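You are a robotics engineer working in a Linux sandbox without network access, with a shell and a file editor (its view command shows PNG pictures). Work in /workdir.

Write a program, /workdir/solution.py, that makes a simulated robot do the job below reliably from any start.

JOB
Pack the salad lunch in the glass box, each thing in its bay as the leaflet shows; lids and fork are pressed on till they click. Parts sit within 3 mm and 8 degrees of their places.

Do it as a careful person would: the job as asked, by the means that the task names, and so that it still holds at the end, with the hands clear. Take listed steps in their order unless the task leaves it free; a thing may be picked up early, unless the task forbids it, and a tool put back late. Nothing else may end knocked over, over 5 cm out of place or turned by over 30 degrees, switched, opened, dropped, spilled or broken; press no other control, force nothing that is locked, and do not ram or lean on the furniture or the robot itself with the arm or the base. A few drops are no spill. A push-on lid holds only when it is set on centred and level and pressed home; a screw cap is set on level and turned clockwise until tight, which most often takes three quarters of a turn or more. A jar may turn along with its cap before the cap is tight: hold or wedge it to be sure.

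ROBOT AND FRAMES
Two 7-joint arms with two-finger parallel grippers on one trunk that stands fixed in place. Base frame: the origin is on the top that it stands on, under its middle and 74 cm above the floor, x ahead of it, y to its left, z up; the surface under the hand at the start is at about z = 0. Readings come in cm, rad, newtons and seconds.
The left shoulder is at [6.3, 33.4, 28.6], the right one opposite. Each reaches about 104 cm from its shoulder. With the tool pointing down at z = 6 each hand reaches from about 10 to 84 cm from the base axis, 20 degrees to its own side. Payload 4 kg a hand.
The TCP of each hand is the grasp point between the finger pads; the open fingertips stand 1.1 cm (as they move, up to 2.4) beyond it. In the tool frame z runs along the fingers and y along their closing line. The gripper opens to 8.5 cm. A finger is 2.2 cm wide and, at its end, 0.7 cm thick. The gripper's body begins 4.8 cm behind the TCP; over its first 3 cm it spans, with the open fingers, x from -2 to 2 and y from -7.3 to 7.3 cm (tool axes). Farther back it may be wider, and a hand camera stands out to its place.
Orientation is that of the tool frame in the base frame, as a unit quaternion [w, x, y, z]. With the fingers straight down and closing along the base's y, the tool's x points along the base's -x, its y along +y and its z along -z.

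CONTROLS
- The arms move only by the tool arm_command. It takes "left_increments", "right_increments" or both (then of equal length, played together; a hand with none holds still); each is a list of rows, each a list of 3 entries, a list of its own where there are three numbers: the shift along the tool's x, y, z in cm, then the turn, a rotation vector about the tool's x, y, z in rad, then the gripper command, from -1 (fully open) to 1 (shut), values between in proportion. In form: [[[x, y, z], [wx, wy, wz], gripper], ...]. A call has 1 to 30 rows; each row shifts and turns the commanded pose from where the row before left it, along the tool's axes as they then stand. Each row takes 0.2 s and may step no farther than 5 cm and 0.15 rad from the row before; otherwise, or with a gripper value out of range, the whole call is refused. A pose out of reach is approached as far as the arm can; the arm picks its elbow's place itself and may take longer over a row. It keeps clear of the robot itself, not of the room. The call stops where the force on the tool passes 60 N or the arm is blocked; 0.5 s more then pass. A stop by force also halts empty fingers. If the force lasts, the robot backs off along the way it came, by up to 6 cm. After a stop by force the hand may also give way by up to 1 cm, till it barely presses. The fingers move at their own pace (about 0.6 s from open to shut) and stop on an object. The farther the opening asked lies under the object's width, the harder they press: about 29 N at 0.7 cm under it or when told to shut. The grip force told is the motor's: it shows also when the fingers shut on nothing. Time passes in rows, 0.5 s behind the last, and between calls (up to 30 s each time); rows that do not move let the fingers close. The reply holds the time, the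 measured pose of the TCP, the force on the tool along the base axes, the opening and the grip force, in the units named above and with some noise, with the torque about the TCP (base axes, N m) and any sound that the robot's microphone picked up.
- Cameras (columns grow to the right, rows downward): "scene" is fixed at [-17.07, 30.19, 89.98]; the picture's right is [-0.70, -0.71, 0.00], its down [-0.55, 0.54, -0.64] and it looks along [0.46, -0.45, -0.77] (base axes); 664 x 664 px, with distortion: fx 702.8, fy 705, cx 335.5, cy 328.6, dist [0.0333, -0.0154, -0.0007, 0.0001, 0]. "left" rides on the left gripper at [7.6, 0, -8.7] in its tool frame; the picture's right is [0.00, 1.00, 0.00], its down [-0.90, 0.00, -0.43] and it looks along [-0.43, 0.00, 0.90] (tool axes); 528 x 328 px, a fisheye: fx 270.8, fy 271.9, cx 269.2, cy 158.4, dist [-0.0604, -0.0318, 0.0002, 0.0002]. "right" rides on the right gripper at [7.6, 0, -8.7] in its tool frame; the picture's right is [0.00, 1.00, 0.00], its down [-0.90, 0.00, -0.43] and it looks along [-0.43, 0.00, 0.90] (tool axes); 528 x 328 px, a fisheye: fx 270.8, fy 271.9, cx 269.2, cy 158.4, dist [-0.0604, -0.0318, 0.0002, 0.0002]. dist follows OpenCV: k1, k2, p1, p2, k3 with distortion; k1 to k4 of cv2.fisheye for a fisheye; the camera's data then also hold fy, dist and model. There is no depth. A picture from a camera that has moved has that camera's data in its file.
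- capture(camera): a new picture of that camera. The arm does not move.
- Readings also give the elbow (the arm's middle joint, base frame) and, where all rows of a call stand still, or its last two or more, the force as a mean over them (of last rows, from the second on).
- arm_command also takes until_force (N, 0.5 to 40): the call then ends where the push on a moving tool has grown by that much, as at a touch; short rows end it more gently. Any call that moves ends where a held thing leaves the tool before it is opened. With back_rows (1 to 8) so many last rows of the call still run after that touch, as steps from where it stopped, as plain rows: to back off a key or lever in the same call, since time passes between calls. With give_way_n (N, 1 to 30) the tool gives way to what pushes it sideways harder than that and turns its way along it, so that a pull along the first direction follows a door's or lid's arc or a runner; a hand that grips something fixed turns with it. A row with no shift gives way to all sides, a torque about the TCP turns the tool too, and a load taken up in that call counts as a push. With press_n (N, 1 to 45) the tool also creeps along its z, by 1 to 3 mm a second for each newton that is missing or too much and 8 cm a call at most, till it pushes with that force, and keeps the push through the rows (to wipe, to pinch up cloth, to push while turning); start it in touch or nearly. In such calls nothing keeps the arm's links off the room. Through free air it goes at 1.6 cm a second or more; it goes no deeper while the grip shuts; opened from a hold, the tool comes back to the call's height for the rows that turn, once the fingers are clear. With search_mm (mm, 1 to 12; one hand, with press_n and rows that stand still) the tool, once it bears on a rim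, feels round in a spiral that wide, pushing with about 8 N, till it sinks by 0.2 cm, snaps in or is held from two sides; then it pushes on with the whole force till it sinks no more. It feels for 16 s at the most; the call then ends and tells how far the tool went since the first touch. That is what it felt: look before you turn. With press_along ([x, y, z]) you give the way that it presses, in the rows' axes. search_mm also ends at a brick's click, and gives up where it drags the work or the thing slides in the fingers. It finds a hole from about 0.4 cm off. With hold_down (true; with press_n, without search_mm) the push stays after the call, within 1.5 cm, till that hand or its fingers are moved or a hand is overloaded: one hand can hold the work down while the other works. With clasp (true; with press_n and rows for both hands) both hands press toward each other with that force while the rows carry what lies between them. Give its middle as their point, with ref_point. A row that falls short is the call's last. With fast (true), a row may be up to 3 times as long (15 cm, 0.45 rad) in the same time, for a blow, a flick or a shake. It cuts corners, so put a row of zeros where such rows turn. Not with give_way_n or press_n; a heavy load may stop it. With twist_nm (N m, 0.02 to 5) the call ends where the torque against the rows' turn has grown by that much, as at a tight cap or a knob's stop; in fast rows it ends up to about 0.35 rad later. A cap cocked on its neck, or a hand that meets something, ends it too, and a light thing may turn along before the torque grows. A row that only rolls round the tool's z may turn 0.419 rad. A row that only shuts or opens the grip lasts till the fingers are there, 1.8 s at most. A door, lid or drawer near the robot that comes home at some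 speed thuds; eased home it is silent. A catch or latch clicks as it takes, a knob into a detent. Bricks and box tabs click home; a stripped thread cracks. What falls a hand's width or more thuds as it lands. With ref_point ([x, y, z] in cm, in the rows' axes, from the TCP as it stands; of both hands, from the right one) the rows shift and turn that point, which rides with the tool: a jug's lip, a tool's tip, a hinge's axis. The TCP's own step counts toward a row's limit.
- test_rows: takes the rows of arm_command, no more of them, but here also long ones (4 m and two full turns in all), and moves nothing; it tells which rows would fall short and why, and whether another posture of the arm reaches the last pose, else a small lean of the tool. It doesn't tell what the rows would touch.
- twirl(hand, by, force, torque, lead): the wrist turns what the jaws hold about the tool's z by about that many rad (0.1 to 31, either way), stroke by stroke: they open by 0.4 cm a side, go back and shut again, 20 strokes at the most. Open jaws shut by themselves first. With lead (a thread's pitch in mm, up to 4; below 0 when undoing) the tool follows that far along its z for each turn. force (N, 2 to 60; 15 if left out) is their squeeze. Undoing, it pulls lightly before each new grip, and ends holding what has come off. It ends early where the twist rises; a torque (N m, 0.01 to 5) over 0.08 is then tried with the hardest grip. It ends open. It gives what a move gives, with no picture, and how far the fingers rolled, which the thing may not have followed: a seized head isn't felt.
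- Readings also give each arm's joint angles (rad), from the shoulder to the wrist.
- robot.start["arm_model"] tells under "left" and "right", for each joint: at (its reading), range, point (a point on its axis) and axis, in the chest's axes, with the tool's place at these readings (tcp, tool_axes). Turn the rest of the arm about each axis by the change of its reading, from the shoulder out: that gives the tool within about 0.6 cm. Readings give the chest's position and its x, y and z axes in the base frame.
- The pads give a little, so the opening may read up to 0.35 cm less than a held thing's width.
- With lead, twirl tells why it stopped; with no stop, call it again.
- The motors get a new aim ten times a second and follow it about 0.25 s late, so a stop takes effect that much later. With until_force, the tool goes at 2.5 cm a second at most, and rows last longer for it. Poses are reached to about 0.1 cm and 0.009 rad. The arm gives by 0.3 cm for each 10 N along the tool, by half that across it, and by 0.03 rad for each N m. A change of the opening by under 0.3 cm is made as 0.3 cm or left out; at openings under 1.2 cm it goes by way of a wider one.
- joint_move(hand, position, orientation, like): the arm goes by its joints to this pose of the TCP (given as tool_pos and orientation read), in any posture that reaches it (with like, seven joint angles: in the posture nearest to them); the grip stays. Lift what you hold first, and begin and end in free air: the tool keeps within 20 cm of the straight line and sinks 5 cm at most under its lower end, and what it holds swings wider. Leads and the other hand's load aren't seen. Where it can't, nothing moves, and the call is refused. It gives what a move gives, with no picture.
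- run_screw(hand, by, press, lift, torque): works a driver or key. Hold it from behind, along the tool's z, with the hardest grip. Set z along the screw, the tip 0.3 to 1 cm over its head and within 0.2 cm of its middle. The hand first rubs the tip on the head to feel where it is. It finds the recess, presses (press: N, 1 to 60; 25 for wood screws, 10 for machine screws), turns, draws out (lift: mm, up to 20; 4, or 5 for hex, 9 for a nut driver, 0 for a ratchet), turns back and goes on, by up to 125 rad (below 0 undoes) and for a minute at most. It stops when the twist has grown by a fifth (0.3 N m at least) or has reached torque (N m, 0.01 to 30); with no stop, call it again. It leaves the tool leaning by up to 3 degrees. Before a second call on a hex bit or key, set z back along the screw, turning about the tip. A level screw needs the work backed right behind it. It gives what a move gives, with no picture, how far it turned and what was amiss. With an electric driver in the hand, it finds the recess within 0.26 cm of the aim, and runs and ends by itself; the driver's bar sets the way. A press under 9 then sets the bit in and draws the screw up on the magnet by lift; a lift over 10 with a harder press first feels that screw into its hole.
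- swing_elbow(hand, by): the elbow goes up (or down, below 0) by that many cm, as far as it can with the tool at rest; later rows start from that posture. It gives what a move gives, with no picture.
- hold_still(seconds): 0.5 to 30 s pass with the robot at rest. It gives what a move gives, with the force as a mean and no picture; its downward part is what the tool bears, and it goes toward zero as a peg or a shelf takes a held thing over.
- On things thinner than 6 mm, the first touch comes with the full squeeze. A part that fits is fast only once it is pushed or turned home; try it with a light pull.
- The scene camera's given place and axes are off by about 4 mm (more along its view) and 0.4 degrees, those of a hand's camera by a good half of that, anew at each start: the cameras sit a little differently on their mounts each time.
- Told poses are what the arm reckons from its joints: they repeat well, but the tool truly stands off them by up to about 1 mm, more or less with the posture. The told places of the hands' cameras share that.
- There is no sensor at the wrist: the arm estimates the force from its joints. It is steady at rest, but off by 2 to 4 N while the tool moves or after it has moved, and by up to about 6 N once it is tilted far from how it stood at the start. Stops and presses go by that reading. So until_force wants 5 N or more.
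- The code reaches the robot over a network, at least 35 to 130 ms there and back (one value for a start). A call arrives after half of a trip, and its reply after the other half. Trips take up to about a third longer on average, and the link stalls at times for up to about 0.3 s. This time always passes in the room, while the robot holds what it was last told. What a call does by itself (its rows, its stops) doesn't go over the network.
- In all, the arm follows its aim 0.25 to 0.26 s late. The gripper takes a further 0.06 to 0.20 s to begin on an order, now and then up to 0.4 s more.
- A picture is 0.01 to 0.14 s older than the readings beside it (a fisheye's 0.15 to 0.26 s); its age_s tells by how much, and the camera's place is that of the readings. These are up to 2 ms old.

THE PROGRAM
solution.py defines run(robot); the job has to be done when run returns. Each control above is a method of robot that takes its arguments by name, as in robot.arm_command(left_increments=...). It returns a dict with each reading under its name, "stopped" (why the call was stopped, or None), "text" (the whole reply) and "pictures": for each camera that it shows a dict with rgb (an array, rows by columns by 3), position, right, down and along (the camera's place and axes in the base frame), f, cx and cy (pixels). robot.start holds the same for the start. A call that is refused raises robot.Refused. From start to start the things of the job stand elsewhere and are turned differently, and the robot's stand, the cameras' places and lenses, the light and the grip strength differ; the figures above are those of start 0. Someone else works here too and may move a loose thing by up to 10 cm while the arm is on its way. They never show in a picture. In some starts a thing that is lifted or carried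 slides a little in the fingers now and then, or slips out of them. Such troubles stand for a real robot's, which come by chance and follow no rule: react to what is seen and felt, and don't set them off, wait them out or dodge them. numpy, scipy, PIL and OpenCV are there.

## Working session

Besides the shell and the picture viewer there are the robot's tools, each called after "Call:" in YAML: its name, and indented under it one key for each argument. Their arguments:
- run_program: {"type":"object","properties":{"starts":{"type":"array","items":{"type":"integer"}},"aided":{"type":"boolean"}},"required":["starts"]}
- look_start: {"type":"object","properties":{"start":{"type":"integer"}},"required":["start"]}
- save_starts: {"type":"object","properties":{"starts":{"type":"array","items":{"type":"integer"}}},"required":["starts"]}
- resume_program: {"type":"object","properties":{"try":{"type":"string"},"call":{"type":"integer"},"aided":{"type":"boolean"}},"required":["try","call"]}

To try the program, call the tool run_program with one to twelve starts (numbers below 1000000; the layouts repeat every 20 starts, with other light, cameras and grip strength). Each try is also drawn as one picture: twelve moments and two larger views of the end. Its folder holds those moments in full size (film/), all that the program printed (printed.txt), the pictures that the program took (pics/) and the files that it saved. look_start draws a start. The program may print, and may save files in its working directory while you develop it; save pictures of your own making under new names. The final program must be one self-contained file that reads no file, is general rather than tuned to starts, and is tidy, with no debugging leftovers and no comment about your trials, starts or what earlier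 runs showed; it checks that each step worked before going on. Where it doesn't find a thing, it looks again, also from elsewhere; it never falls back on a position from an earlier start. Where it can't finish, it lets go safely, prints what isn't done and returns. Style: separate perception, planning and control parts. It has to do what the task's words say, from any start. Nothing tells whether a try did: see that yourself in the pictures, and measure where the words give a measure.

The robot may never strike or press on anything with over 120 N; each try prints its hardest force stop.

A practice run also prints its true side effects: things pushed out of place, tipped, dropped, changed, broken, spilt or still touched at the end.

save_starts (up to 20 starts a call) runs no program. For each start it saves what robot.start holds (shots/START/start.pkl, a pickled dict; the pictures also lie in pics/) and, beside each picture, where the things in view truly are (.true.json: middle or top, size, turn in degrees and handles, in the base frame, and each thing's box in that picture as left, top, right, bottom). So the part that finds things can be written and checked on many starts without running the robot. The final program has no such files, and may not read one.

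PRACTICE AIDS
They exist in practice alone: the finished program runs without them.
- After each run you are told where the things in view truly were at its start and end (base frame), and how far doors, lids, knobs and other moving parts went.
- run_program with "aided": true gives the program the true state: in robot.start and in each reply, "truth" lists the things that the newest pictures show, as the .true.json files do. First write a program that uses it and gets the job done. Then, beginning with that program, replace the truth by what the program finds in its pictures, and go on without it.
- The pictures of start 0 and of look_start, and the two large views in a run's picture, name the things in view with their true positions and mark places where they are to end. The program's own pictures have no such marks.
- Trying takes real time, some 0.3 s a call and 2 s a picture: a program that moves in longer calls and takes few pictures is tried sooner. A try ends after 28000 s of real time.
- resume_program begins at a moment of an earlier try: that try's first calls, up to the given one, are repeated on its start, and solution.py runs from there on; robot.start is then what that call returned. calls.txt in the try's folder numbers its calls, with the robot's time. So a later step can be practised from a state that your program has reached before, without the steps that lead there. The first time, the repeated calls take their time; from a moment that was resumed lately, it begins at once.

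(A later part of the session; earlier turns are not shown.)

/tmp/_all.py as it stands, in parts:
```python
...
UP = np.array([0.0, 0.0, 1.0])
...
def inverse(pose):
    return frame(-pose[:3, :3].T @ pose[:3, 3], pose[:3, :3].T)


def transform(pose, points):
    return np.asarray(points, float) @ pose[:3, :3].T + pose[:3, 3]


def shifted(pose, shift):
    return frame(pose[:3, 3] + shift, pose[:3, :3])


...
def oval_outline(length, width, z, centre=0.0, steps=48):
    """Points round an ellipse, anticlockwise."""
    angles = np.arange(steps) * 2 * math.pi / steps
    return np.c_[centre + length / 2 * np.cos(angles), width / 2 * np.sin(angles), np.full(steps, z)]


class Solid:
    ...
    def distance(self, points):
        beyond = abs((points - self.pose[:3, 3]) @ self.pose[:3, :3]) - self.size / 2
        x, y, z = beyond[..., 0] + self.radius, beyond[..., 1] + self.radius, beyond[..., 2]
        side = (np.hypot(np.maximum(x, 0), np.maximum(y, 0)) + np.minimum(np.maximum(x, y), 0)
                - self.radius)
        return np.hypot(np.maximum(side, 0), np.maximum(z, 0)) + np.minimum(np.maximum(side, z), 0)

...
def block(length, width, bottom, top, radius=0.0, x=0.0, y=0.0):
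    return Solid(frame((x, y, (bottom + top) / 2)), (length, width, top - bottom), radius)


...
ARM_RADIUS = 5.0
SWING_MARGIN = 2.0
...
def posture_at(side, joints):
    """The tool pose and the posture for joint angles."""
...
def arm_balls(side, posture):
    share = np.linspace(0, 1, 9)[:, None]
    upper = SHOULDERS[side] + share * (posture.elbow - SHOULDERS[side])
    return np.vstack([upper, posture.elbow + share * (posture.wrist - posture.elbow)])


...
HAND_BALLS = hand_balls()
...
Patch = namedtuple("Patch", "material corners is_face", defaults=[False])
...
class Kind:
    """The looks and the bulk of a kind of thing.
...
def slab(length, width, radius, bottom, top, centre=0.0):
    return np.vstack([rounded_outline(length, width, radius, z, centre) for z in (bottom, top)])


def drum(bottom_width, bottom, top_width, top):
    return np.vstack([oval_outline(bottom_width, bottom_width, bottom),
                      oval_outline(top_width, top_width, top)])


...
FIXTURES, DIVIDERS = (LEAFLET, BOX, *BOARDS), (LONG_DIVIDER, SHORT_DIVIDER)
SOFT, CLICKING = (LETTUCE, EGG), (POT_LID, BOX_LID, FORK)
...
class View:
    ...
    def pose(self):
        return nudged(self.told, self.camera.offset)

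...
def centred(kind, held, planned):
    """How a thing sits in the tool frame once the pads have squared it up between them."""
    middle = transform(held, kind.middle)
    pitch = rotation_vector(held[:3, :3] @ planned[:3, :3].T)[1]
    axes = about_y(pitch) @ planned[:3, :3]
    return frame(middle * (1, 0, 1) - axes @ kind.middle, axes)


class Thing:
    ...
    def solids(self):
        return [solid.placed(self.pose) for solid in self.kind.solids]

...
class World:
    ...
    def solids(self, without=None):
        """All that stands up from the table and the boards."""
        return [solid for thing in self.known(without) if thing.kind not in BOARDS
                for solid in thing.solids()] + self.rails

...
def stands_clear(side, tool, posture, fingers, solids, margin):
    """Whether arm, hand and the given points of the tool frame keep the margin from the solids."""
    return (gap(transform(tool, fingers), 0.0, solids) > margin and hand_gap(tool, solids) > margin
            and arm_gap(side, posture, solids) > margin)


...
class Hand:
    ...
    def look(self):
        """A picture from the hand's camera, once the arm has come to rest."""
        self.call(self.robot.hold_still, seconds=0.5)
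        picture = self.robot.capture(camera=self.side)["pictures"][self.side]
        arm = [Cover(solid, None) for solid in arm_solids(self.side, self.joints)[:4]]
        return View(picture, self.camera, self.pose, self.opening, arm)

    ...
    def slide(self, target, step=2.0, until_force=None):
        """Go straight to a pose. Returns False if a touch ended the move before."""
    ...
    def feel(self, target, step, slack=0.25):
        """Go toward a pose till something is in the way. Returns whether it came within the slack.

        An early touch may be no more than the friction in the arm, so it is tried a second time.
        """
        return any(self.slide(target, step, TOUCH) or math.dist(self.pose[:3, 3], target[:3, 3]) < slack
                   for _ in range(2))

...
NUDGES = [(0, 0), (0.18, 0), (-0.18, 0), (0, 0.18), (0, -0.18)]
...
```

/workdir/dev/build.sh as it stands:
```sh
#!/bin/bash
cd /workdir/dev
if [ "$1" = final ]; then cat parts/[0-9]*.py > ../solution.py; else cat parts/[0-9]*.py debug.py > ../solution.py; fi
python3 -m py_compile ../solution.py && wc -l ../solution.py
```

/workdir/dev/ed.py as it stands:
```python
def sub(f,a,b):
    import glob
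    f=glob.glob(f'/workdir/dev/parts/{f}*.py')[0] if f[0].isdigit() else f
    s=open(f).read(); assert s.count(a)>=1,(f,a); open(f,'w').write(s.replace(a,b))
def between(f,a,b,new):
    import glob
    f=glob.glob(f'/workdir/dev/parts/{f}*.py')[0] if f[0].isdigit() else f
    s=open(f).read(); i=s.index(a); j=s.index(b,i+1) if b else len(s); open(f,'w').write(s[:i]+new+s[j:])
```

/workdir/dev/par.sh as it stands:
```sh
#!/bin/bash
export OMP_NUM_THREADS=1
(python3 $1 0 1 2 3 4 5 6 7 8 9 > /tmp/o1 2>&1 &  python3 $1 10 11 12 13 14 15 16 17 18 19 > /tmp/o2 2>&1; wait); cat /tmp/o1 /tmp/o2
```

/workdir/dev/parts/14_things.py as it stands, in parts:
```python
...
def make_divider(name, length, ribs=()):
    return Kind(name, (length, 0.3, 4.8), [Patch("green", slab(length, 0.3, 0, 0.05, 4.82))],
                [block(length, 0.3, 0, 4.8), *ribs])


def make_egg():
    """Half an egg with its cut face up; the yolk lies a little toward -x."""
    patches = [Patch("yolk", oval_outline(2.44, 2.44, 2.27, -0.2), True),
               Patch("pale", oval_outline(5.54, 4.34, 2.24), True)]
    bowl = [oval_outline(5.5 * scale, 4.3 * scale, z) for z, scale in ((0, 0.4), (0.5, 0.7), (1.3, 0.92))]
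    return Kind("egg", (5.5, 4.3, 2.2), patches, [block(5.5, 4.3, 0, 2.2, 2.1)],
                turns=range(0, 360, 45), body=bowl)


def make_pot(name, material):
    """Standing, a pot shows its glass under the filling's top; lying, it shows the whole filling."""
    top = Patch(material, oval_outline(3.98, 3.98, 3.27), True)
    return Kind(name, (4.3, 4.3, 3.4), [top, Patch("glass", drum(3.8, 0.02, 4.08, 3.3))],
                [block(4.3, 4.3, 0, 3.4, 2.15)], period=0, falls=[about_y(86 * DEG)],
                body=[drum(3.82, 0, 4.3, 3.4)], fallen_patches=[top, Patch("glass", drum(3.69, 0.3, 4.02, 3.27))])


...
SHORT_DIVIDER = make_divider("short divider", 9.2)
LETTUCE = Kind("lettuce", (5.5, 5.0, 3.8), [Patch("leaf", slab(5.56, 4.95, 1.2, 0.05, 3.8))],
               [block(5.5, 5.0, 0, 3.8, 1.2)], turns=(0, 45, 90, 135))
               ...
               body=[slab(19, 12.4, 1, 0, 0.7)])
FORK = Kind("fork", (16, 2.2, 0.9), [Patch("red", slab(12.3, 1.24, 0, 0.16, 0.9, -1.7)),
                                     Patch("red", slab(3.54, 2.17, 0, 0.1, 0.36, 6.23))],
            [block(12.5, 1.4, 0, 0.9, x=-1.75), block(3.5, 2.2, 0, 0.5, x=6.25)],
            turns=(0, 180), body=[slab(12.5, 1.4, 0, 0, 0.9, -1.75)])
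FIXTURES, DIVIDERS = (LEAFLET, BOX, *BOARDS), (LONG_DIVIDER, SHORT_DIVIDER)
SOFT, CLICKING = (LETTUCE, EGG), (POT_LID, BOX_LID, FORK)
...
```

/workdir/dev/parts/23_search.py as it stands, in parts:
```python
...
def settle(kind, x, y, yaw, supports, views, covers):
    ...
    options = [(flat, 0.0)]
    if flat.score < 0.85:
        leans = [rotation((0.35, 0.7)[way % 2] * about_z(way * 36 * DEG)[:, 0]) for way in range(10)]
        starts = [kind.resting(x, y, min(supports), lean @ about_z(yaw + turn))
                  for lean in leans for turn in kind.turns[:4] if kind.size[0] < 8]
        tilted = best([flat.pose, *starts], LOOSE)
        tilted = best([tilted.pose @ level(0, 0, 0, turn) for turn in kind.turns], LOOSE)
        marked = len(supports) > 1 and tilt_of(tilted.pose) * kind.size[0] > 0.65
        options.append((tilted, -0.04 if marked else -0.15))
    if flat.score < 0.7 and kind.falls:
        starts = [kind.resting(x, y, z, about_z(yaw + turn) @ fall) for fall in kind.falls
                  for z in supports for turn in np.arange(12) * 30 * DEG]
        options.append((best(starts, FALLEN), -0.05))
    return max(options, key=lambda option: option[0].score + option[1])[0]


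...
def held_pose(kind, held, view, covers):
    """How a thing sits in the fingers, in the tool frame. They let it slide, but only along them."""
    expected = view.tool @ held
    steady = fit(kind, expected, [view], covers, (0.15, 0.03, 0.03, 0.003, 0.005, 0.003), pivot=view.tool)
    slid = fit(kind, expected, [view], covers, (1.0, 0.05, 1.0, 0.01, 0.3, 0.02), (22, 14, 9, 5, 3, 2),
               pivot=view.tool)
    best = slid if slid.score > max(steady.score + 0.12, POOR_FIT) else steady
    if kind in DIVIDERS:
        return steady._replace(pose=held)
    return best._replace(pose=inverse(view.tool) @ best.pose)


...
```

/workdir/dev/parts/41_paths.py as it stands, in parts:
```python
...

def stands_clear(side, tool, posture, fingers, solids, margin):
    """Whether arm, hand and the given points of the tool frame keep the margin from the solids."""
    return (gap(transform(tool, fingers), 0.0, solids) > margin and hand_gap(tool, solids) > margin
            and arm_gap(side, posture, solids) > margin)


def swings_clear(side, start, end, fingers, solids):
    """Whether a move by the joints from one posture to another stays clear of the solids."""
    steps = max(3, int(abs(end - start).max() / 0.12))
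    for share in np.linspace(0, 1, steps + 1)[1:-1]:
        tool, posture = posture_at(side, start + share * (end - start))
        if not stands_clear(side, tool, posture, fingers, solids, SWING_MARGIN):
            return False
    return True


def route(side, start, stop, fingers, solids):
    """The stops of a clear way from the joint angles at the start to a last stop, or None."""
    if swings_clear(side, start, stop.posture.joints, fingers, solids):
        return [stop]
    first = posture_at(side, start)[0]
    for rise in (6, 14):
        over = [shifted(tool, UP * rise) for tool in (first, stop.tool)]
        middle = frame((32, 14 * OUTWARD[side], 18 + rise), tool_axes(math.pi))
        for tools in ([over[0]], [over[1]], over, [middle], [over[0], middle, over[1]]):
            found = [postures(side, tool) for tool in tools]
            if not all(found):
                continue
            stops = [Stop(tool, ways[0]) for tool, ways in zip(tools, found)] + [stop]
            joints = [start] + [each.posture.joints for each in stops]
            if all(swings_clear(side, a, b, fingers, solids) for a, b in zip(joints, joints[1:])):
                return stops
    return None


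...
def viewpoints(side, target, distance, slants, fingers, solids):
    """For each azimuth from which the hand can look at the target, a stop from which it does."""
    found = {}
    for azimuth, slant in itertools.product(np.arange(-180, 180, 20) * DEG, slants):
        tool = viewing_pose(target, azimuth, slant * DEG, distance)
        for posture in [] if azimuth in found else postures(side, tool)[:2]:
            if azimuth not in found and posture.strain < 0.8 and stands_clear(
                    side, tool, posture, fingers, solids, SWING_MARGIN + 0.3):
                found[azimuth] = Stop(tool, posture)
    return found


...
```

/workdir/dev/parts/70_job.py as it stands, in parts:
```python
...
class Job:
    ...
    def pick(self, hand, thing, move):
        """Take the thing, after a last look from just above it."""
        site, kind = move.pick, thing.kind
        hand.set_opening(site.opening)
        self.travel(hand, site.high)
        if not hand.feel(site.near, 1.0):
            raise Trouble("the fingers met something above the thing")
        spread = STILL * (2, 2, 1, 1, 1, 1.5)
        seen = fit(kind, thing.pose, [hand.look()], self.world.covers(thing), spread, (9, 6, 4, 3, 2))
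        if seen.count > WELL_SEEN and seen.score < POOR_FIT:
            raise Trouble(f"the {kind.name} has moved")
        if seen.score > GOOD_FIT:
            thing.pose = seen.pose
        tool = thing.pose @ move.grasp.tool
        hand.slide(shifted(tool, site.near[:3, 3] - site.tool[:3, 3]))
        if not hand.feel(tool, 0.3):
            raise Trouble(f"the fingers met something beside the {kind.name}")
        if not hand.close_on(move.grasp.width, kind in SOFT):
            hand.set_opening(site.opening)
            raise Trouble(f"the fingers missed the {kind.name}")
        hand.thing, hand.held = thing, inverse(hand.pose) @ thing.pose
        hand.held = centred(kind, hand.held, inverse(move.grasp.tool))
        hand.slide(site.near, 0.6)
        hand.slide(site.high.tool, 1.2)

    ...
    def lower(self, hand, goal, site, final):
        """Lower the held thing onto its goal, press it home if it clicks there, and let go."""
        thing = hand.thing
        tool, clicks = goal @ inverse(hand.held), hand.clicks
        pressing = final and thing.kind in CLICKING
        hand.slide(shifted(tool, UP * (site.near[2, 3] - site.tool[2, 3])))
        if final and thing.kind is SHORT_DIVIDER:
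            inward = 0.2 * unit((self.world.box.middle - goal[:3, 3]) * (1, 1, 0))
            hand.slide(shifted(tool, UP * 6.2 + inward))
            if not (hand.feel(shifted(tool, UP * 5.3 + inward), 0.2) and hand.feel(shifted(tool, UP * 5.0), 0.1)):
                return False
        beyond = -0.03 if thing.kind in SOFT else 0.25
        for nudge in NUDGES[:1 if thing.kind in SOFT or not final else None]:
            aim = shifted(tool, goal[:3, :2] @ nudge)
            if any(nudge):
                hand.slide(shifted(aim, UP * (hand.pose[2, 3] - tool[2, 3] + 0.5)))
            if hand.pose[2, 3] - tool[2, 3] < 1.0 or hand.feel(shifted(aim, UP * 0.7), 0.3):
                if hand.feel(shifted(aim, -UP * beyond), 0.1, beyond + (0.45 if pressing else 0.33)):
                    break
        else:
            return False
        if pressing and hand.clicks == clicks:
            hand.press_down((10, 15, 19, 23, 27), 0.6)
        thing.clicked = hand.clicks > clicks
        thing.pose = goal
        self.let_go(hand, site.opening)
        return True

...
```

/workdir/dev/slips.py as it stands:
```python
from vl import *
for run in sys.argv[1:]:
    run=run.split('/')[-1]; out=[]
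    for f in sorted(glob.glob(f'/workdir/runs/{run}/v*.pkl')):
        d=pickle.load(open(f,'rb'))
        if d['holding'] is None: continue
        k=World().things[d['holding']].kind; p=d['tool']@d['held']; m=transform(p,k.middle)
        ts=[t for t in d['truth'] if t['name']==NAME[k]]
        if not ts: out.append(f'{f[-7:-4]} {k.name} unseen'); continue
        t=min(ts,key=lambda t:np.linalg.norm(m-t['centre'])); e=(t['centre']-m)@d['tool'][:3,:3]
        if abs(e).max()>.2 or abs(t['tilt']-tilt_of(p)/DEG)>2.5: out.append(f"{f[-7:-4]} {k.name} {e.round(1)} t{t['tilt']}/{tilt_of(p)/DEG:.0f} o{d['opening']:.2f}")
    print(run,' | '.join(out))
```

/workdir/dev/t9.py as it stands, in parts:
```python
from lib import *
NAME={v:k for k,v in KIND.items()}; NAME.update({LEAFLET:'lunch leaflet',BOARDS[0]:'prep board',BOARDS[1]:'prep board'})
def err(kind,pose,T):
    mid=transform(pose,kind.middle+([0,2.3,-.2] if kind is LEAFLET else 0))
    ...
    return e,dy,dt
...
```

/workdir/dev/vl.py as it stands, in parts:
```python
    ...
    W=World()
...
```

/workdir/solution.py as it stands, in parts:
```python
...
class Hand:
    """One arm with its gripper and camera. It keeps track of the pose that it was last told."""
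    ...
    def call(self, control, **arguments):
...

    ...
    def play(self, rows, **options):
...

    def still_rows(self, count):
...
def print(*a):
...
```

```bash
cd /workdir/dev; python3 - <<'E'
from ed import *
sub('14','slab(5.56, 4.95, 1.2, 0.05, 3.8)','slab(5.44, 4.8, 1.2, 0.15, 3.86)')
sub('14','slab(length, 0.3, 0, 0.05, 4.82)','slab(length, 0.3, 0, 0.3, 4.83)')
sub('14','oval_outline(2.44, 2.44, 2.27, -0.2)','oval_outline(2.44, 2.44, 2.3, -0.2)')
sub('14','oval_outline(5.54, 4.34, 2.24)','oval_outline(5.56, 4.34, 2.27)')
sub('14','oval_outline(3.98, 3.98, 3.27), True','oval_outline(4.0, 4.0, 3.23), True')
sub('14','drum(3.8, 0.02, 4.08, 3.3)','drum(3.96, 0.02, 3.98, 3.24)')
between('14','FORK = Kind(','FIXTURES, DIV','''FORK = Kind("fork", (16, 2.2, 0.9),
            [Patch("red", np.vstack([slab(12.05, 1.4, 0, 0.4, 0.7, -1.92), slab(12.05, 1.1, 0, 0, 0.9, -1.92)])),
             Patch("red", slab(3.4, 2.17, 0, 0.2, 0.42, 6.15))],
            [block(12.5, 1.4, 0, 0.9, x=-1.75), block(3.5, 2.2, 0, 0.5, x=6.25)], turns=(0, 180))
''')
between('41','def swings_clear','def route','''def clearances(side, joints, fingers, solids):
    """How far arm, hand and the given points of the tool frame are from each of the solids."""
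    tool, posture = posture_at(side, joints)
    arm = arm_balls(side, posture)[3:]
    points = np.vstack([transform(tool, fingers), transform(tool, HAND_BALLS[:, :3]), arm])
    radii = np.r_[np.zeros(len(fingers)), HAND_BALLS[:, 3], np.full(len(arm), ARM_RADIUS)]
    return np.array([(solid.distance(points) - radii).min() for solid in solids])


def swings_clear(side, start, end, fingers, solids, margins):
    """Whether a move by the joints from one posture to another keeps the margins from the solids."""
    steps = max(3, int(abs(end - start).max() / 0.12))
    return all((clearances(side, start + share * (end - start), fingers, solids) > margins).all()
               for share in np.linspace(0, 1, steps + 1)[1:-1])


''')
sub('41','''    if swings_clear(side, start, stop.posture.joints, fingers, solids):
''','''    at_ends = np.minimum(*(clearances(side, joints, fingers, solids) for joints in (start, stop.posture.joints)))
    margins = np.minimum(SWING_MARGIN, at_ends - 0.3)
    if swings_clear(side, start, stop.posture.joints, fingers, solids, margins):
''')
sub('41','swings_clear(side, a, b, fingers, solids)','swings_clear(side, a, b, fingers, solids, margins)')
between('41','def stands_clear','def clearances','')
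sub('41','''posture.strain < 0.8 and stands_clear(
                    side, tool, posture, fingers, solids, SWING_MARGIN + 0.3):''','''posture.strain < 0.8 and clearances(
                    side, posture.joints, fingers, solids).min() > SWING_MARGIN + 0.3:''')
sub('23','''    if kind in DIVIDERS:
        return steady._replace(pose=held)
''','''    return steady._replace(pose=held)
''')
sub('23','''        options.append((tilted, -0.04 if marked else -0.15))''','''        sunk = transform(tilted.pose, kind.hull)[:, 2].min() < min(supports) - 0.35
        options.append((tilted, -0.3 if sunk else -0.04 if marked else -0.15))''')
sub('70','''        hand.held = centred(kind, hand.held, inverse(move.grasp.tool))
''','''        hand.held = centred(kind, hand.held, inverse(move.grasp.tool))
        hand.look()
''')
between('70','        beyond = -0.03','        if pressing and hand.clicks','''        beyond = -0.03 if thing.kind in SOFT else 0.25
        for nudge in NUDGES[:1 if thing.kind in SOFT or not final else None]:
            aim = shifted(tool, goal[:3, :2] @ nudge)
            if any(nudge):
                hand.slide(shifted(aim, UP * (hand.pose[2, 3] - tool[2, 3] + 0.5)))
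            if hand.pose[2, 3] - tool[2, 3] < 2.0 or hand.feel(shifted(aim, UP * 1.6), 0.3):
                hand.feel(shifted(aim, -UP * beyond), 0.1, beyond + (0.45 if pressing else 0.33))
                break
        else:
            return False
''')
E
./build.sh; ./par.sh t11.py | head -20
```

```text
1770 ../solution.py
0 
1 lettuce chunk[t20] [-0. -0. -0.] y0 t-1
2 lunch box lid[t5] [-0.  -0.1 -0. ] y-0 t0
3 
4 lettuce chunk[t15] [0.  0.  0.1] y-0 t1 | dressing pot[t86] [ 0.  -0.3  0.1] y0 t-0 ax1.0 | bacon pot[t20] [ 0.  -0.1 -0. ] y-0 t2
5 
6 lettuce chunk[t19] [-0.1  0.   0. ] y0 t-0 | pot lid[t24] [-0.  -0.1  0. ] y0 t0
7 boiled egg half[t41] [-0.1  0.1  0. ] y-0 t-0
8 lettuce chunk[t19] [-0.   0.   0.1] y-0 t1 | dressing pot[t21] [-0.1 -0.1 -0. ] y0 t0
9 lettuce chunk[t20] [ 0.  -0.1  0. ] y-0 t0 | dressing pot[t27] [0.  0.1 0. ] y-0 t0 | pot lid[t27] [0.1 0.1 0. ] y-0 t0
10 
11 lettuce chunk[t17] [-0.  0. -0.] y1 t-1 | bacon pot[t86] [ 0.1 -0.1  0.1] y-0 t0 ax1.0
12 dressing pot[t23] [-0.1  0.   0.1] y0 t-0
13 
14 dressing pot[t86] [ 0.1 -0.3  0.2] y0 t-0 ax1.0
15 
16 
17 lettuce chunk[t20] [-0.1  0.  -0. ] y1 t-0 | lunch box lid[t4] [0.1 0.1 0. ] y-1 t0
18 lettuce chunk[t16] [-0. -0.  0.] y0 t1 | pot lid[t21] [ 0.  -0.   0.1] y-0 t1
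19 boiled egg half[t12] [0.  0.  0.1] y0 t-0 | lunch box lid[t7] [-0.1  0.1  0.1] y0 t-1
```

Call:
run_program:
  starts: [2,6,7,8,9,10,11,12,13,14]
  aided: true

```text
start 2: the program ran to its end; ended at 8 s after 1 calls; force stops 0; side effects: none; picture: runs/017_start2/film.png
truly, at the start (base frame, cm): glass lunch box middle [28.9, 10.5, 3.2], turned -90.0 degrees; long divider middle [33.9, 49.1, 3.6], turned 2.0 degrees; short divider middle [34.1, 43.8, 3.6], turned 2.0 degrees; short divider middle [34.4, 38.5, 3.6], turned 2.0 degrees; lettuce chunk middle [39.4, 27.3, 3.1], turned 83.0 degrees; boiled egg half middle [29.1, 25.9, 2.3], turned -133.0 degrees; dressing pot middle [37.0, -3.7, 2.9], turned 81.0 degrees; bacon pot middle [26.9, -9.2, 2.9], turned -116.0 degrees; pot lid middle [8.4, -16.3, 0.6], turned 154.0 degrees; pot lid middle [28.9, -18.9, 1.8], turned -164.0 degrees; lunch box lid middle [42.9, -26.1, 2.4], turned 92.0 degrees; travel fork middle [23.8, 43.0, 1.7], turned -86.0 degrees; prep board middle [32.4, 38.5, 1.1], turned -88.0 degrees; lunch leaflet middle [59.0, 13.9, 13.3], turned -93.0 degrees; prep board middle [32.9, -18.0, 0.6], turned -93.0 degrees
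truly, at the end (base frame, cm): glass lunch box middle [28.9, 10.5, 3.2], turned -90.0 degrees; long divider middle [33.9, 49.1, 3.6], turned 2.0 degrees; short divider middle [34.1, 43.8, 3.6], turned 2.0 degrees; short divider middle [34.4, 38.5, 3.6], turned 2.0 degrees; lettuce chunk middle [39.4, 27.3, 3.1], turned 83.0 degrees; boiled egg half middle [29.1, 25.9, 2.3], turned -133.0 degrees; dressing pot middle [37.0, -3.7, 2.9], turned 81.0 degrees; bacon pot middle [26.9, -9.2, 2.9], turned -116.0 degrees; pot lid middle [8.4, -16.3, 0.6], turned 154.0 degrees; pot lid middle [28.9, -18.9, 1.8], turned -164.0 degrees; lunch box lid middle [42.9, -26.1, 2.4], turned 92.0 degrees; travel fork middle [23.8, 43.0, 1.7], turned -86.0 degrees; prep board middle [32.4, 38.5, 1.1], turned -88.0 degrees; lunch leaflet middle [59.0, 13.9, 13.3], turned -93.0 degrees
Giving up, since there is no clear way for the arm. Not packed: long divider, short divider, short divider, lettuce, egg, dressing pot, bacon pot, pot lid, pot lid, box lid, fork.
The left hand stays where it is, since there is no clear way for the arm.

start 6: the program ran to its end; ended at 1004 s after 507 calls; force stops 0; side effects: none; picture: runs/017_start6/film.png
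truly, at the start (base frame, cm): glass lunch box middle [27.1, -0.2, 3.2], turned -93.0 degrees; long divider middle [36.8, 39.5, 3.6], turned -5.0 degrees; short divider middle [36.3, 34.2, 3.6], turned -5.0 degrees; short divider middle [35.8, 29.0, 3.6], turned -5.0 degrees; lettuce chunk middle [42.8, 12.8, 2.7], turned -173.0 degrees; boiled egg half middle [38.8, 22.0, 2.3], turned -103.0 degrees; dressing pot middle [23.1, -16.0, 2.9], turned -90.0 degrees; bacon pot middle [23.1, -23.5, 2.9], turned -90.0 degrees; pot lid middle [18.8, -30.7, 1.5], turned -59.0 degrees; pot lid middle [23.1, -39.6, 1.8], turned -90.0 degrees; lunch box lid middle [36.7, -28.0, 2.6], turned -90.0 degrees; travel fork middle [25.9, 34.8, 1.7], turned -93.0 degrees; lunch leaflet middle [58.8, -3.1, 13.3], turned -90.0 degrees; prep board middle [31.9, -28.0, 0.6], turned -90.0 degrees; prep board middle [33.9, 29.2, 1.1], turned -95.0 degrees
truly, at the end (base frame, cm): glass lunch box middle [27.1, -0.2, 3.2], turned -93.0 degrees; long divider middle [27.1, -0.2, 3.1], turned 177.0 degrees; boiled egg half middle [24.1, 4.7, 1.8], turned -92.0 degrees; bacon pot middle [23.7, -5.0, 2.4], turned -58.0 degrees; lunch box lid middle [27.1, -0.2, 7.1], turned -93.0 degrees; travel fork middle [27.1, -0.2, 8.2], turned 87.0 degrees
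The lunch is packed.

start 7: the program ran to its end; ended at 1184 s after 611 calls; force stops 0; side effects: none; picture: runs/017_start7/film.png
truly, at the start (base frame, cm): glass lunch box middle [29.1, -9.4, 3.2], turned 9.0 degrees; long divider middle [33.9, 28.5, 3.6], turned 0.0 degrees; short divider middle [33.9, 23.2, 3.6], turned 0.0 degrees; short divider middle [33.9, 17.9, 3.6], turned 0.0 degrees; lettuce chunk middle [37.5, 6.2, 3.1], turned -108.0 degrees; boiled egg half middle [26.0, 2.7, 1.8], turned 125.0 degrees; dressing pot middle [41.8, -26.3, 2.9], turned -178.0 degrees; bacon pot middle [25.8, -32.8, 2.9], turned 69.0 degrees; pot lid middle [16.6, -40.1, 0.6], turned -47.0 degrees; pot lid middle [23.1, -49.6, 1.8], turned -90.0 degrees; lunch box lid middle [39.2, -48.1, 2.6], turned 151.0 degrees; travel fork middle [23.1, 32.6, 1.7], turned 74.0 degrees; lunch leaflet middle [58.5, -5.4, 13.3], turned -86.0 degrees; prep board middle [31.9, -38.0, 0.6], turned -90.0 degrees
truly, at the end (base frame, cm): glass lunch box middle [29.1, -9.4, 3.2], turned 9.0 degrees; long divider middle [29.1, -9.4, 3.1], turned 100.0 degrees; short divider middle [24.3, -10.1, 3.1], turned -170.0 degrees; short divider middle [33.9, -8.6, 3.1], turned -170.0 degrees; lettuce chunk middle [34.4, -11.7, 2.6], turned -171.0 degrees; boiled egg half middle [33.3, -5.5, 1.8], turned -171.0 degrees; dressing pot middle [24.7, -13.3, 2.4], turned -174.0 degrees; bacon pot middle [23.7, -6.8, 2.4], turned -179.0 degrees; pot lid middle [24.7, -13.3, 3.9], turned 72.0 degrees; pot lid middle [23.7, -6.8, 3.9], turned 47.0 degrees; lunch box lid middle [29.1, -9.4, 7.1], turned -170.0 degrees; travel fork middle [29.1, -9.4, 8.2], turned -170.0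 degrees; prep board middle [31.9, -38.0, 0.6], turned -90.0 degrees
The lunch is packed.

start 8: the program ran to its end; ended at 933 s after 481 calls; force stops 0; side effects: none; picture: runs/017_start8/film.png
truly, at the start (base frame, cm): glass lunch box middle [23.5, 13.3, 3.2], turned -10.0 degrees; long divider middle [33.9, 48.5, 3.6], turned 0.0 degrees; short divider middle [33.9, 43.2, 3.6], turned 0.0 degrees; short divider middle [33.9, 37.9, 3.6], turned 0.0 degrees; lettuce chunk middle [44.5, 34.1, 2.8], turned -20.0 degrees; boiled egg half middle [29.7, 30.2, 2.3], turned 86.0 degrees; dressing pot middle [42.7, -1.3, 2.3], turned -23.0 degrees; bacon pot middle [31.9, -8.2, 2.9], turned 160.0 degrees; pot lid middle [23.3, -18.3, 1.8], turned -97.0 degrees; pot lid middle [22.7, -28.9, 1.8], turned -93.0 degrees; lunch box lid middle [42.4, -21.6, 2.6], turned -180.0 degrees; travel fork middle [23.5, 42.8, 1.7], turned -88.0 degrees; lunch leaflet middle [58.5, 8.3, 13.3], turned -90.0 degrees; prep board middle [31.9, 38.0, 1.1], turned -90.0 degrees; prep board middle [32.1, -17.8, 0.6], turned -93.0 degrees
truly, at the end (base frame, cm): glass lunch box middle [23.5, 13.3, 3.2], turned -10.0 degrees; long divider middle [23.5, 13.3, 3.1], turned -100.0 degrees; lettuce chunk middle [19.2, 17.2, 2.6], turned -10.0 degrees; boiled egg half middle [18.1, 11.0, 1.8], turned -10.0 degrees; dressing pot middle [28.8, 15.7, 2.4], turned -120.0 degrees; pot lid middle [28.8, 15.7, 3.9], turned -63.0 degrees; lunch box lid middle [23.5, 13.3, 7.1], turned -10.0 degrees; travel fork middle [23.5, 42.8, 1.7], turned -88.0 degrees; prep board middle [31.9, 38.0, 1.1], turned -90.0 degrees
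Giving up, since the hand cannot look at that place. Not packed: fork.

start 9: the program ran to its end; ended at 816 s after 390 calls; force stops 0; side effects: none; picture: runs/017_start9/film.png
truly, at the start (base frame, cm): glass lunch box middle [29.4, -8.2, 3.2], turned -171.0 degrees; long divider middle [34.4, 28.8, 3.6], turned -2.0 degrees; short divider middle [34.2, 23.5, 3.6], turned -2.0 degrees; short divider middle [34.1, 18.2, 3.6], turned -2.0 degrees; lettuce chunk middle [44.8, 13.3, 2.7], turned -84.0 degrees; boiled egg half middle [23.1, 7.2, 2.3], turned 73.0 degrees; dressing pot middle [23.6, -21.6, 2.4], turned 123.0 degrees; bacon pot middle [23.1, -33.5, 2.9], turned -90.0 degrees; pot lid middle [19.0, -42.2, 1.6], turned 82.0 degrees; pot lid middle [23.1, -49.6, 1.8], turned -90.0 degrees; lunch box lid middle [39.9, -46.4, 2.6], turned -125.0 degrees; travel fork middle [23.8, 23.5, 1.7], turned -90.0 degrees; lunch leaflet middle [59.4, -2.1, 13.3], turned -91.0 degrees; prep board middle [31.9, -38.0, 0.6], turned -90.0 degrees; prep board middle [32.1, 18.4, 1.1], turned -92.0 degrees
truly, at the end (base frame, cm): glass lunch box middle [29.4, -8.2, 3.2], turned -171.0 degrees; long divider middle [29.4, -8.3, 3.1], turned -81.0 degrees; short divider middle [24.7, -9.0, 3.1], turned -171.0 degrees; short divider middle [34.2, -7.4, 3.1], turned -171.0 degrees; lettuce chunk middle [34.7, -10.5, 2.6], turned -171.0 degrees; boiled egg half middle [33.6, -4.3, 1.8], turned -171.0 degrees; dressing pot middle [25.1, -12.2, 2.4], turned 119.0 degrees; bacon pot middle [24.2, -5.9, 2.4], turned 59.0 degrees; pot lid middle [19.0, -42.2, 1.6], turned 82.0 degrees; pot lid middle [23.1, -49.6, 1.8], turned -90.0 degrees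; lunch box lid middle [39.9, -46.4, 2.6], turned -125.0 degrees; travel fork middle [23.8, 23.5, 1.7], turned -90.0 degrees; prep board middle [31.9, -38.0, 0.6], turned -90.0 degrees
Giving up, since the hand cannot look at that place. Not packed: pot lid, pot lid, box lid, fork.

start 10: the program ran to its end; ended at 1086 s after 528 calls; force stops 0; side effects: none; picture: runs/017_start10/film.png
truly, at the start (base frame, cm): glass lunch box middle [32.4, 0.4, 3.2], turned 7.0 degrees; long divider middle [33.9, 38.5, 3.6], turned 0.0 degrees; short divider middle [33.9, 33.2, 3.6], turned 0.0 degrees; short divider middle [33.9, 27.9, 3.6], turned 0.0 degrees; lettuce chunk middle [40.2, 22.7, 3.1], turned -113.0 degrees; boiled egg half middle [26.4, 17.4, 2.3], turned 73.0 degrees; dressing pot middle [23.1, -16.0, 2.9], turned -90.0 degrees; bacon pot middle [43.0, -14.0, 2.9], turned 134.0 degrees; pot lid middle [15.3, -25.3, 0.6], turned -171.0 degrees; pot lid middle [23.1, -39.6, 1.8], turned -90.0 degrees; lunch box lid middle [38.2, -37.7, 2.6], turned -84.0 degrees; travel fork middle [23.0, 24.7, 1.7], turned 177.0 degrees; lunch leaflet middle [59.2, 4.0, 13.3], turned -93.0 degrees; prep board middle [31.9, -28.0, 0.6], turned -90.0 degrees; prep board middle [31.9, 28.0, 1.1], turned -90.0 degrees
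truly, at the end (base frame, cm): glass lunch box middle [32.4, 0.3, 3.2], turned 7.0 degrees; long divider middle [32.4, 0.3, 3.1], turned -83.0 degrees; short divider middle [27.6, -0.3, 3.1], turned -173.0 degrees; short divider middle [37.1, 0.9, 3.1], turned -173.0 degrees; lettuce chunk middle [37.6, -2.2, 2.6], turned -173.0 degrees; boiled egg half middle [36.8, 4.1, 1.8], turned -173.0 degrees; bacon pot middle [27.4, 2.8, 2.4], turned -106.0 degrees; pot lid middle [28.2, -3.5, 4.0], turned 128.0 degrees; pot lid middle [23.1, -39.6, 1.8], turned -90.0 degrees; lunch box lid middle [38.2, -37.7, 2.6], turned -84.0 degrees; travel fork middle [23.0, 24.7, 1.7], turned 177.0 degrees
Giving up, since it does not stay at its place. Not packed: pot lid, pot lid, box lid, fork.

start 11: the program ran to its end; ended at 1111 s after 580 calls; force stops 0; side effects: none; picture: runs/017_start11/film.png
truly, at the start (base frame, cm): glass lunch box middle [32.8, 11.0, 3.2], turned 13.0 degrees; long divider middle [33.9, 48.5, 3.6], turned 0.0 degrees; short divider middle [33.9, 43.2, 3.6], turned 0.0 degrees; short divider middle [33.9, 37.9, 3.6], turned 0.0 degrees; lettuce chunk middle [45.1, 31.7, 2.7], turned 164.0 degrees; boiled egg half middle [29.9, 32.2, 2.3], turned 163.0 degrees; dressing pot middle [23.1, -6.0, 2.9], turned -90.0 degrees; bacon pot middle [33.1, 0.4, 2.1], turned -27.0 degrees; pot lid middle [15.4, -20.5, 0.6], turned 102.0 degrees; pot lid middle [23.1, -29.6, 1.8], turned -90.0 degrees; lunch box lid middle [43.5, -23.1, 2.6], turned -158.0 degrees; travel fork middle [22.8, 47.5, 1.7], turned -78.0 degrees; lunch leaflet middle [60.0, 11.6, 13.3], turned -89.0 degrees; prep board middle [31.9, 38.0, 1.1], turned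 -90.0 degrees; prep board middle [31.9, -18.0, 0.6], turned -90.0 degrees
truly, at the end (base frame, cm): glass lunch box middle [32.9, 11.0, 3.2], turned 13.0 degrees; short divider middle [28.2, 9.9, 3.1], turned 13.0 degrees; lettuce chunk middle [38.4, 9.0, 2.6], turned -167.0 degrees; lunch box lid middle [32.9, 11.0, 7.1], turned 13.0 degrees; travel fork middle [32.9, 11.0, 8.2], turned -166.0 degrees; prep board middle [31.9, 38.0, 1.1], turned -90.0 degrees
The lunch is packed.

start 12: the program ran to its end; ended at 983 s after 517 calls; force stops 0; side effects: none; picture: runs/017_start12/film.png
truly, at the start (base frame, cm): glass lunch box middle [22.8, 12.9, 3.2], turned -178.0 degrees; long divider middle [34.8, 47.7, 3.6], turned -2.0 degrees; short divider middle [34.6, 42.4, 3.6], turned -2.0 degrees; short divider middle [34.4, 37.1, 3.6], turned -2.0 degrees; lettuce chunk middle [43.0, 25.7, 3.1], turned 42.0 degrees; boiled egg half middle [24.8, 27.1, 2.3], turned -99.0 degrees; dressing pot middle [40.8, -1.3, 2.3], turned -20.0 degrees; bacon pot middle [22.7, -13.6, 2.9], turned -90.0 degrees; pot lid middle [7.6, -21.6, 0.6], turned 157.0 degrees; pot lid middle [22.7, -29.7, 1.8], turned -90.0 degrees; lunch box lid middle [38.1, -19.3, 2.6], turned 88.0 degrees; travel fork middle [24.2, 42.4, 1.7], turned -90.0 degrees; lunch leaflet middle [60.0, 12.7, 13.3], turned -90.0 degrees; prep board middle [32.4, 37.3, 1.1], turned -92.0 degrees; prep board middle [31.5, -18.1, 0.6], turned -90.0 degrees
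truly, at the end (base frame, cm): glass lunch box middle [22.8, 12.9, 3.2], turned -178.0 degrees; long divider middle [22.8, 12.9, 3.1], turned -88.0 degrees; short divider middle [17.9, 12.7, 3.1], turned 2.0 degrees; short divider middle [27.7, 13.1, 3.1], turned 2.0 degrees; lettuce chunk middle [27.8, 9.9, 2.6], turned -178.0 degrees; boiled egg half middle [27.4, 16.4, 1.8], turned -178.0 degrees; dressing pot middle [18.0, 9.6, 2.4], turned -80.0 degrees; bacon pot middle [17.8, 16.0, 2.4], turned 162.0 degrees; pot lid middle [18.0, 9.6, 3.9], turned 51.0 degrees; pot lid middle [17.8, 15.9, 4.0], turned -38.0 degrees; lunch box lid middle [38.1, -19.3, 2.6], turned 88.0 degrees; travel fork middle [24.2, 42.4, 1.7], turned -90.0 degrees; prep board middle [32.4, 37.3, 1.1], turned -92.0 degrees
Giving up, since the fingers cannot reach the top of the pot lid. Not packed: pot lid, box lid, fork.

start 13: the program ran to its end; ended at 510 s after 257 calls; force stops 0; side effects: none; picture: runs/017_start13/film.png
truly, at the start (base frame, cm): glass lunch box middle [26.0, -4.4, 3.2], turned 0.0 degrees; long divider middle [28.2, 40.7, 3.6], turned 11.0 degrees; short divider middle [29.2, 35.5, 3.6], turned 11.0 degrees; short divider middle [30.2, 30.3, 3.6], turned 11.0 degrees; lettuce chunk middle [38.6, 20.7, 3.1], turned -51.0 degrees; boiled egg half middle [27.2, 25.4, 2.3], turned 15.0 degrees; dressing pot middle [19.7, -17.8, 2.9], turned -76.0 degrees; bacon pot middle [17.9, -24.5, 2.9], turned -89.0 degrees; pot lid middle [18.0, -32.4, 1.8], turned -89.0 degrees; pot lid middle [18.1, -40.6, 1.8], turned -89.0 degrees; lunch box lid middle [31.5, -28.8, 2.6], turned -89.0 degrees; travel fork middle [19.0, 33.1, 1.7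], turned -77.0 degrees; lunch leaflet middle [54.2, 2.4, 13.3], turned -89.0 degrees; prep board middle [26.7, -28.9, 0.6], turned -89.0 degrees
truly, at the end (base frame, cm): glass lunch box middle [26.0, -4.4, 3.2], turned 0.0 degrees; long divider middle [41.6, -3.8, 0.6], turned 93.0 degrees; short divider middle [29.2, 35.5, 3.6], turned 11.0 degrees; short divider middle [30.2, 30.3, 3.6], turned 11.0 degrees; lettuce chunk middle [38.6, 20.7, 3.1], turned -51.0 degrees; boiled egg half middle [27.2, 25.4, 2.3], turned 15.0 degrees; dressing pot middle [19.7, -17.8, 2.9], turned -76.0 degrees; bacon pot middle [17.9, -24.5, 2.9], turned -89.0 degrees; pot lid middle [18.0, -32.4, 1.8], turned -89.0 degrees; pot lid middle [18.1, -40.6, 1.8], turned -89.0 degrees; lunch box lid middle [31.5, -28.8, 2.6], turned -89.0 degrees; travel fork middle [19.0, 33.1, 1.7], turned -77.0 degrees
Giving up, since the long divider is not where it was. Not packed: long divider, short divider, short divider, lettuce, egg, dressing pot, bacon pot, pot lid, pot lid, box lid, fork.

start 14: the program ran to its end; ended at 1206 s after 607 calls; force stops 0; side effects: none; picture: runs/017_start14/film.png
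truly, at the start (base frame, cm): glass lunch box middle [30.4, 4.5, 3.2], turned 1.0 degrees; long divider middle [28.9, 43.5, 3.6], turned 0.0 degrees; short divider middle [28.9, 38.2, 3.6], turned 0.0 degrees; short divider middle [28.9, 32.9, 3.6], turned 0.0 degrees; lettuce chunk middle [31.7, 19.9, 3.1], turned 124.0 degrees; boiled egg half middle [21.7, 24.6, 2.3], turned -15.0 degrees; dressing pot middle [25.2, -4.9, 2.1], turned 9.0 degrees; bacon pot middle [18.1, -18.5, 2.9], turned -90.0 degrees; pot lid middle [-0.4, -22.3, 0.6], turned 91.0 degrees; pot lid middle [19.0, -29.0, 1.8], turned 157.0 degrees; lunch box lid middle [31.7, -23.0, 2.6], turned -90.0 degrees; travel fork middle [18.5, 37.8, 1.7], turned -88.0 degrees; lunch leaflet middle [53.4, 7.6, 13.3], turned -88.0 degrees; prep board middle [26.9, -23.0, 0.6], turned -90.0 degrees; prep board middle [26.9, 33.0, 1.1], turned -90.0 degrees
truly, at the end (base frame, cm): glass lunch box middle [30.4, 4.5, 3.2], turned 1.0 degrees; long divider middle [30.4, 4.4, 3.1], turned -89.0 degrees; short divider middle [25.5, 4.3, 3.1], turned 1.0 degrees; short divider middle [35.3, 4.5, 3.1], turned 1.0 degrees; lettuce chunk middle [35.3, 1.4, 2.6], turned -180.0 degrees; boiled egg half middle [35.1, 7.5, 1.8], turned -179.0 degrees; bacon pot middle [25.6, 7.6, 2.4], turned -17.0 degrees; pot lid middle [-0.4, -22.3, 0.6], turned 91.0 degrees; pot lid middle [25.5, 1.2, 3.9], turned 109.0 degrees; lunch box lid middle [31.7, -23.0, 2.6], turned -90.0 degrees; travel fork middle [18.5, 37.8, 1.7], turned -88.0 degrees; prep board middle [26.9, 33.0, 1.1], turned -90.0 degrees
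Giving up, since it does not stay at its place. Not packed: pot lid, pot lid, box lid, fork.
```

```bash
cd /workdir/dev; python3 slips.py ../runs/017_start*; for s in 6 7 8 9 10 11 12 13 14; do echo "== $s"; grep -E "Trying|thud|blocked" ../runs/017_start$s/log.txt | cut -c1-110 | sed 's/>> Trying again, since//' | uniq -f1 -c | head -6; done
```

```text
017_start10 
017_start11 044 lettuce [ 0.2 -0.   0.3] t1/0 o5.35 | 067 bacon pot [-0.2  0.1  0. ] t86/86 o4.28
017_start12 047 lettuce [0.  0.1 1. ] t1/0 o5.40 | 054 egg [-0.1 -0.1  0.2] t3/0 o5.44 | 068 dressing pot [ 0.1  0.  -0.4] t2/0 o4.28
017_start13 045 long divider [-0.4  0.1  0.2] t2/2 o0.31 | 046 long divider [-0.3  0.   0.2] t1/0 o0.31 | 050 long divider [-0.8 -0.   0.7] t0/0 o0.31 | 051 long divider [-0.8 -0.   0.7] t0/0 o0.31
017_start14 058 dressing pot [-0.  -0.   0.1] t172/0 o4.28 | 062 dressing pot [ 0.3 -0.  -0. ] t180/0 o4.16 | 063 dressing pot [ 0.2 -0.   0. ] t180/0 o4.16 | 067 dressing pot [-0.  -0.1 -0. ] t180/0 o4.16 | 068 dressing pot [ 0. -0. -0.] t180/0 o4.16
017_start2 
017_start6 051 egg [-0.   0.1  0.1] t3/0 o5.44
017_start7 021 long divider [ 0.4 -0.1  0.2] t29/1 o0.32 | 035 short divider [-0.   0.   0.4] t0/0 o0.32 | 104 pot lid [-0.  -0.  -0.5] t2/0 o4.88
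017_start8 
017_start9 
== 6
== 7
== 8
      1 #339  the pot lid has moved.
      1 #347  the pot lid is not where it was.
      9 #471  the hand cannot look at that place.
== 9
      1 #328  the bacon pot has moved.
      1 #336  the bacon pot is not where it was.
      9 #379  the hand cannot look at that place.
== 10
      1 #294  the bacon pot has moved.
      1 #302  the bacon pot is not where it was.
== 11
== 12
      8 #466  the fingers cannot reach the top of the pot lid.
== 13
      2 #117  the long divider is not where it was.
      1 #222  the long divider cannot be gripped where it is.
      3 #235  the long divider is not where it was.
== 14
```

```bash
cd /workdir/runs; c() { sed -n "/^#$2 /,\$p" 017_start$1/log.txt | grep -v follow | head -$3 | cut -c1-135; echo; }; grep -A14 -m1 "plan long" 017_start7/log.txt | grep -v follow| cut -c1-135; echo; grep -A12 -m1 "plan long" 017_start13/log.txt | grep -v follow| cut -c1-135; echo; grep -A16 -m1 "plan pot lid" 017_start10/log.txt | grep -v follow| cut -c1-135; echo; tac 017_start12/log.txt | grep -B9 -m1 "plan pot lid" | tac | cut -c1-135
```

```text
#60 plan long divider left final cost 0.4+0.1+0.0 lean 0/0 open 2.3/1.5 0.0s
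#68   grip True 0.32 36.9 last look 19 (0.52, 100) err [ 0.   -0.04 -0.  ] y-0 t0/0
#76   held 21 0.48 34 slid (0.59, 28) moved [0. 0. 0.] [0. 0. 0.] err [-0.14  0.41  0.25] y-0 t1/29
#78     touch [ 0.13 -0.3   1.47] z 7.34
#79     touch [ 0.13 -0.31  1.48] z 7.35
#79   let go off [ 0.15 -0.34  1.21] 0.32 36.8
#89 measure long divider True [22, 23] (0.69, 186) [29.14 -9.7   5.73] err [-0.06 -0.    0.03] y-0 t29/29
#89 measure long divider True [23] (0.67, 98) [29.15 -9.71  5.7 ] err [-0.05 -0.01 -0.  ] y-0 t29/29
#95 measure long divider True [22, 23, 24, 25] (0.77, 344) [29.17 -9.71  5.68] err [-0.03 -0.01 -0.02] y-1 t29/29
#95 plan long divider left final cost 0.4+0.3+0.0 lean 29/0 open 2.3/1.5 0.0s
#103   grip True 0.32 37.3 last look 26 (0.64, 100) err [-0.06 -0.02 -0.02] y-1 t29/29
#111   held 28 0.31 33 slid (0.28, 36) moved [0. 0. 0.] [0. 0. 0.] err [-0.05 -0.04 -0.06] y-1 t0/0
#113   let go off [ 0.04 -0.08 -0.05] 0.32 36.9

#61 plan long divider left final cost 0.4+0.2+0.0 lean 0/0 open 2.3/1.5 0.0s
#69   grip True 0.31 26.3 last look 19 (0.57, 100) err [-0.03 -0.    0.  ] y-0 t0/0
#77   held 21 0.63 37 slid (0.63, 37) moved [0. 0. 0.] [0. 0. 0.] err [ 0.09 -0.02  0.02] y0 t0/0
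#80   let go off [ 0.03 -0.05 -0.39] 0.31 26.9
#90 measure long divider False [22, 23] (0.33, 177) [41.27 -4.53  3.1 ] err [-0.03 -0.13  0.7 ] y0 t0/0
#90 measure long divider False [23] (0.4, 91) [41.27 -4.53  3.1 ] err [-0.03 -0.13  0.7 ] y0 t0/0
#90 measure long divider False [22, 23] (0.33, 177) [41.27 -4.53  3.1 ] err [-0.03 -0.13  0.7 ] y0 t0/0
#90 measure long divider False [22, 23] (0.33, 177) [41.27 -4.53  3.1 ] err [-0.03 -0.13  0.7 ] y0 t0/0
#90 search long divider False [23]  err [-0.03 -0.13  0.7 ] y0 t0/0
#117 search long divider True [29, 30, 31] [41.11 -3.51  6.16] err [-0.19  0.89  3.76] y2 t14/0
#117 >> Trying again, since the long divider is not where it was.
#124 measure long divider False [32, 33] (0.32, 152) [41.11 -3.51  6.16] err [-0.19  0.89  3.76] y2 t14/0

#345 plan pot lid left final cost 0.0+0.0+0.8 lean 0/0 open 6.9/5.6 1.8s
#353   grip True 4.97 26.7 last look 73 (0.49, 82) err [ 0.02 -0.03 -0.05] y-0 t0/0
#361   held 75 0.75 48 slid (0.74, 48) moved [0. 0. 0.] [0. 0. 0.] err [ 0.02 -0.1   0.04] y-0 t0/0
#364     touch [-0.01 -0.05  0.38] z 5.71
#369   press False [28.16 -3.68  4.42]
#369   let go off [ 0.14 -0.26 -1.16] 4.92 25.6
#370   ! arm_command heard: snap
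#379 measure pot lid True [76, 77] (0.69, 51) [28.04 -3.56  3.9 ] err [-0.06 -0.06 -0.1 ] y-0 t0/0
#383     touch [0.01 0.02 0.54] z 6.91
#387   press False [28.15 -3.7   6.84]
#396 measure pot lid True [78, 79] (0.69, 60) [28.07 -3.52  3.9 ] err [-0.03 -0.12 -0.1 ] y0 t0/0
#400     touch [ 0.09 -0.01  0.55] z 6.92
#404   press False [28.25 -3.74  6.84]
#413 measure pot lid True [80, 81] (0.69, 54) [28.02 -3.35  4.09] err [ 0.02 -0.05  0.09] y0 t28/0
#413 measure pot lid True [81] (0.43, 18) [27.87 -3.33  3.9 ] err [-0.13 -0.03 -0.1 ] y-0 t0/0
#419 measure pot lid True [80, 81, 82, 83] (0.79, 97) [27.99 -3.36  3.9 ] err [-0.01 -0.06 -0.1 ] y-0 t0/0

#432 plan pot lid left final cost 0.4+0.0+0.9 lean 8/8 open 6.9/5.6 3.3s
#440   grip True 4.96 31.4 last look 87 (0.81, 82) err [ 0.03 -0.04 -0.05] y0 t0/0
#448   held 89 0.76 57 slid (0.76, 57) moved [0. 0. 0.] [0. 0. 0.] err [0.02 0.   0.02] y0 t0/0
#448   follow glass box True [89] (0.16, 5) err [ 0.02  0.04 -0.05] y0 t0/0
#451     touch [-0.03  0.07  0.37] z 5.89
#456   press False [17.88 15.75  5.36]
#456   let go off [ 0.01 -0.03 -0.41] 4.96 30.5
#457   ! arm_command heard: snap
#466 measure pot lid True [90, 91] (0.7, 47) [17.78 15.95  3.9 ] err [-0.02  0.05 -0.1 ] y0 t0/0
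#466 >> Trying again, since the fingers cannot reach the top of the pot lid.
```

```bash
cd /workdir/dev; cat > mk.sh <<'E'
#!/bin/bash
cd /workdir/dev; cat parts/[0-9]*.py $1 > ../solution.py; python3 -m py_compile ../solution.py
E
chmod +x mk.sh; cat > x1.py <<'E'
np.set_printoptions(precision=2, suppress=True)
def run(robot):
    h=Hand(robot,'left'); h.grip=1.0
    def st(tag,r=None,pic=False):
        if r is None: r=h.call(robot.hold_still,seconds=.5)
        s=''
        if pic:
            c=robot.capture(camera='left'); s=[(t['name'][:5],t['centre'],t['tilt']) for t in c['truth'] if t['name'] in('pot lid','bacon pot') and t['centre'][1]>13]
        print(tag,h.pose[:3,3],np.array(r['left_force']),h.opening,[l for l in r['text'].split('\n') if l.startswith('heard')],s)
    st('start',pic=True)
    for f in (10,15,19,23,27):
        r=h.play(h.still_rows(3),press_n=f,press_along=(-UP@h.pose[:3,:3]).tolist()); st(f'press {f}',r)
    st('wait',pic=True); st('wait',h.call(robot.hold_still,seconds=3),pic=True)
    h.aim=h.pose; h.grip=1-2*5.6/8.5; st('open',h.play(h.still_rows(2)),pic=True)
    h.grip=1; st('close',h.play(h.still_rows(2)),pic=True)
    h.aim=h.pose; h.slide(shifted(h.pose,UP*1.5),.3); st('lift',pic=True)
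E
./mk.sh x1.py
```

```text
(no output)
```

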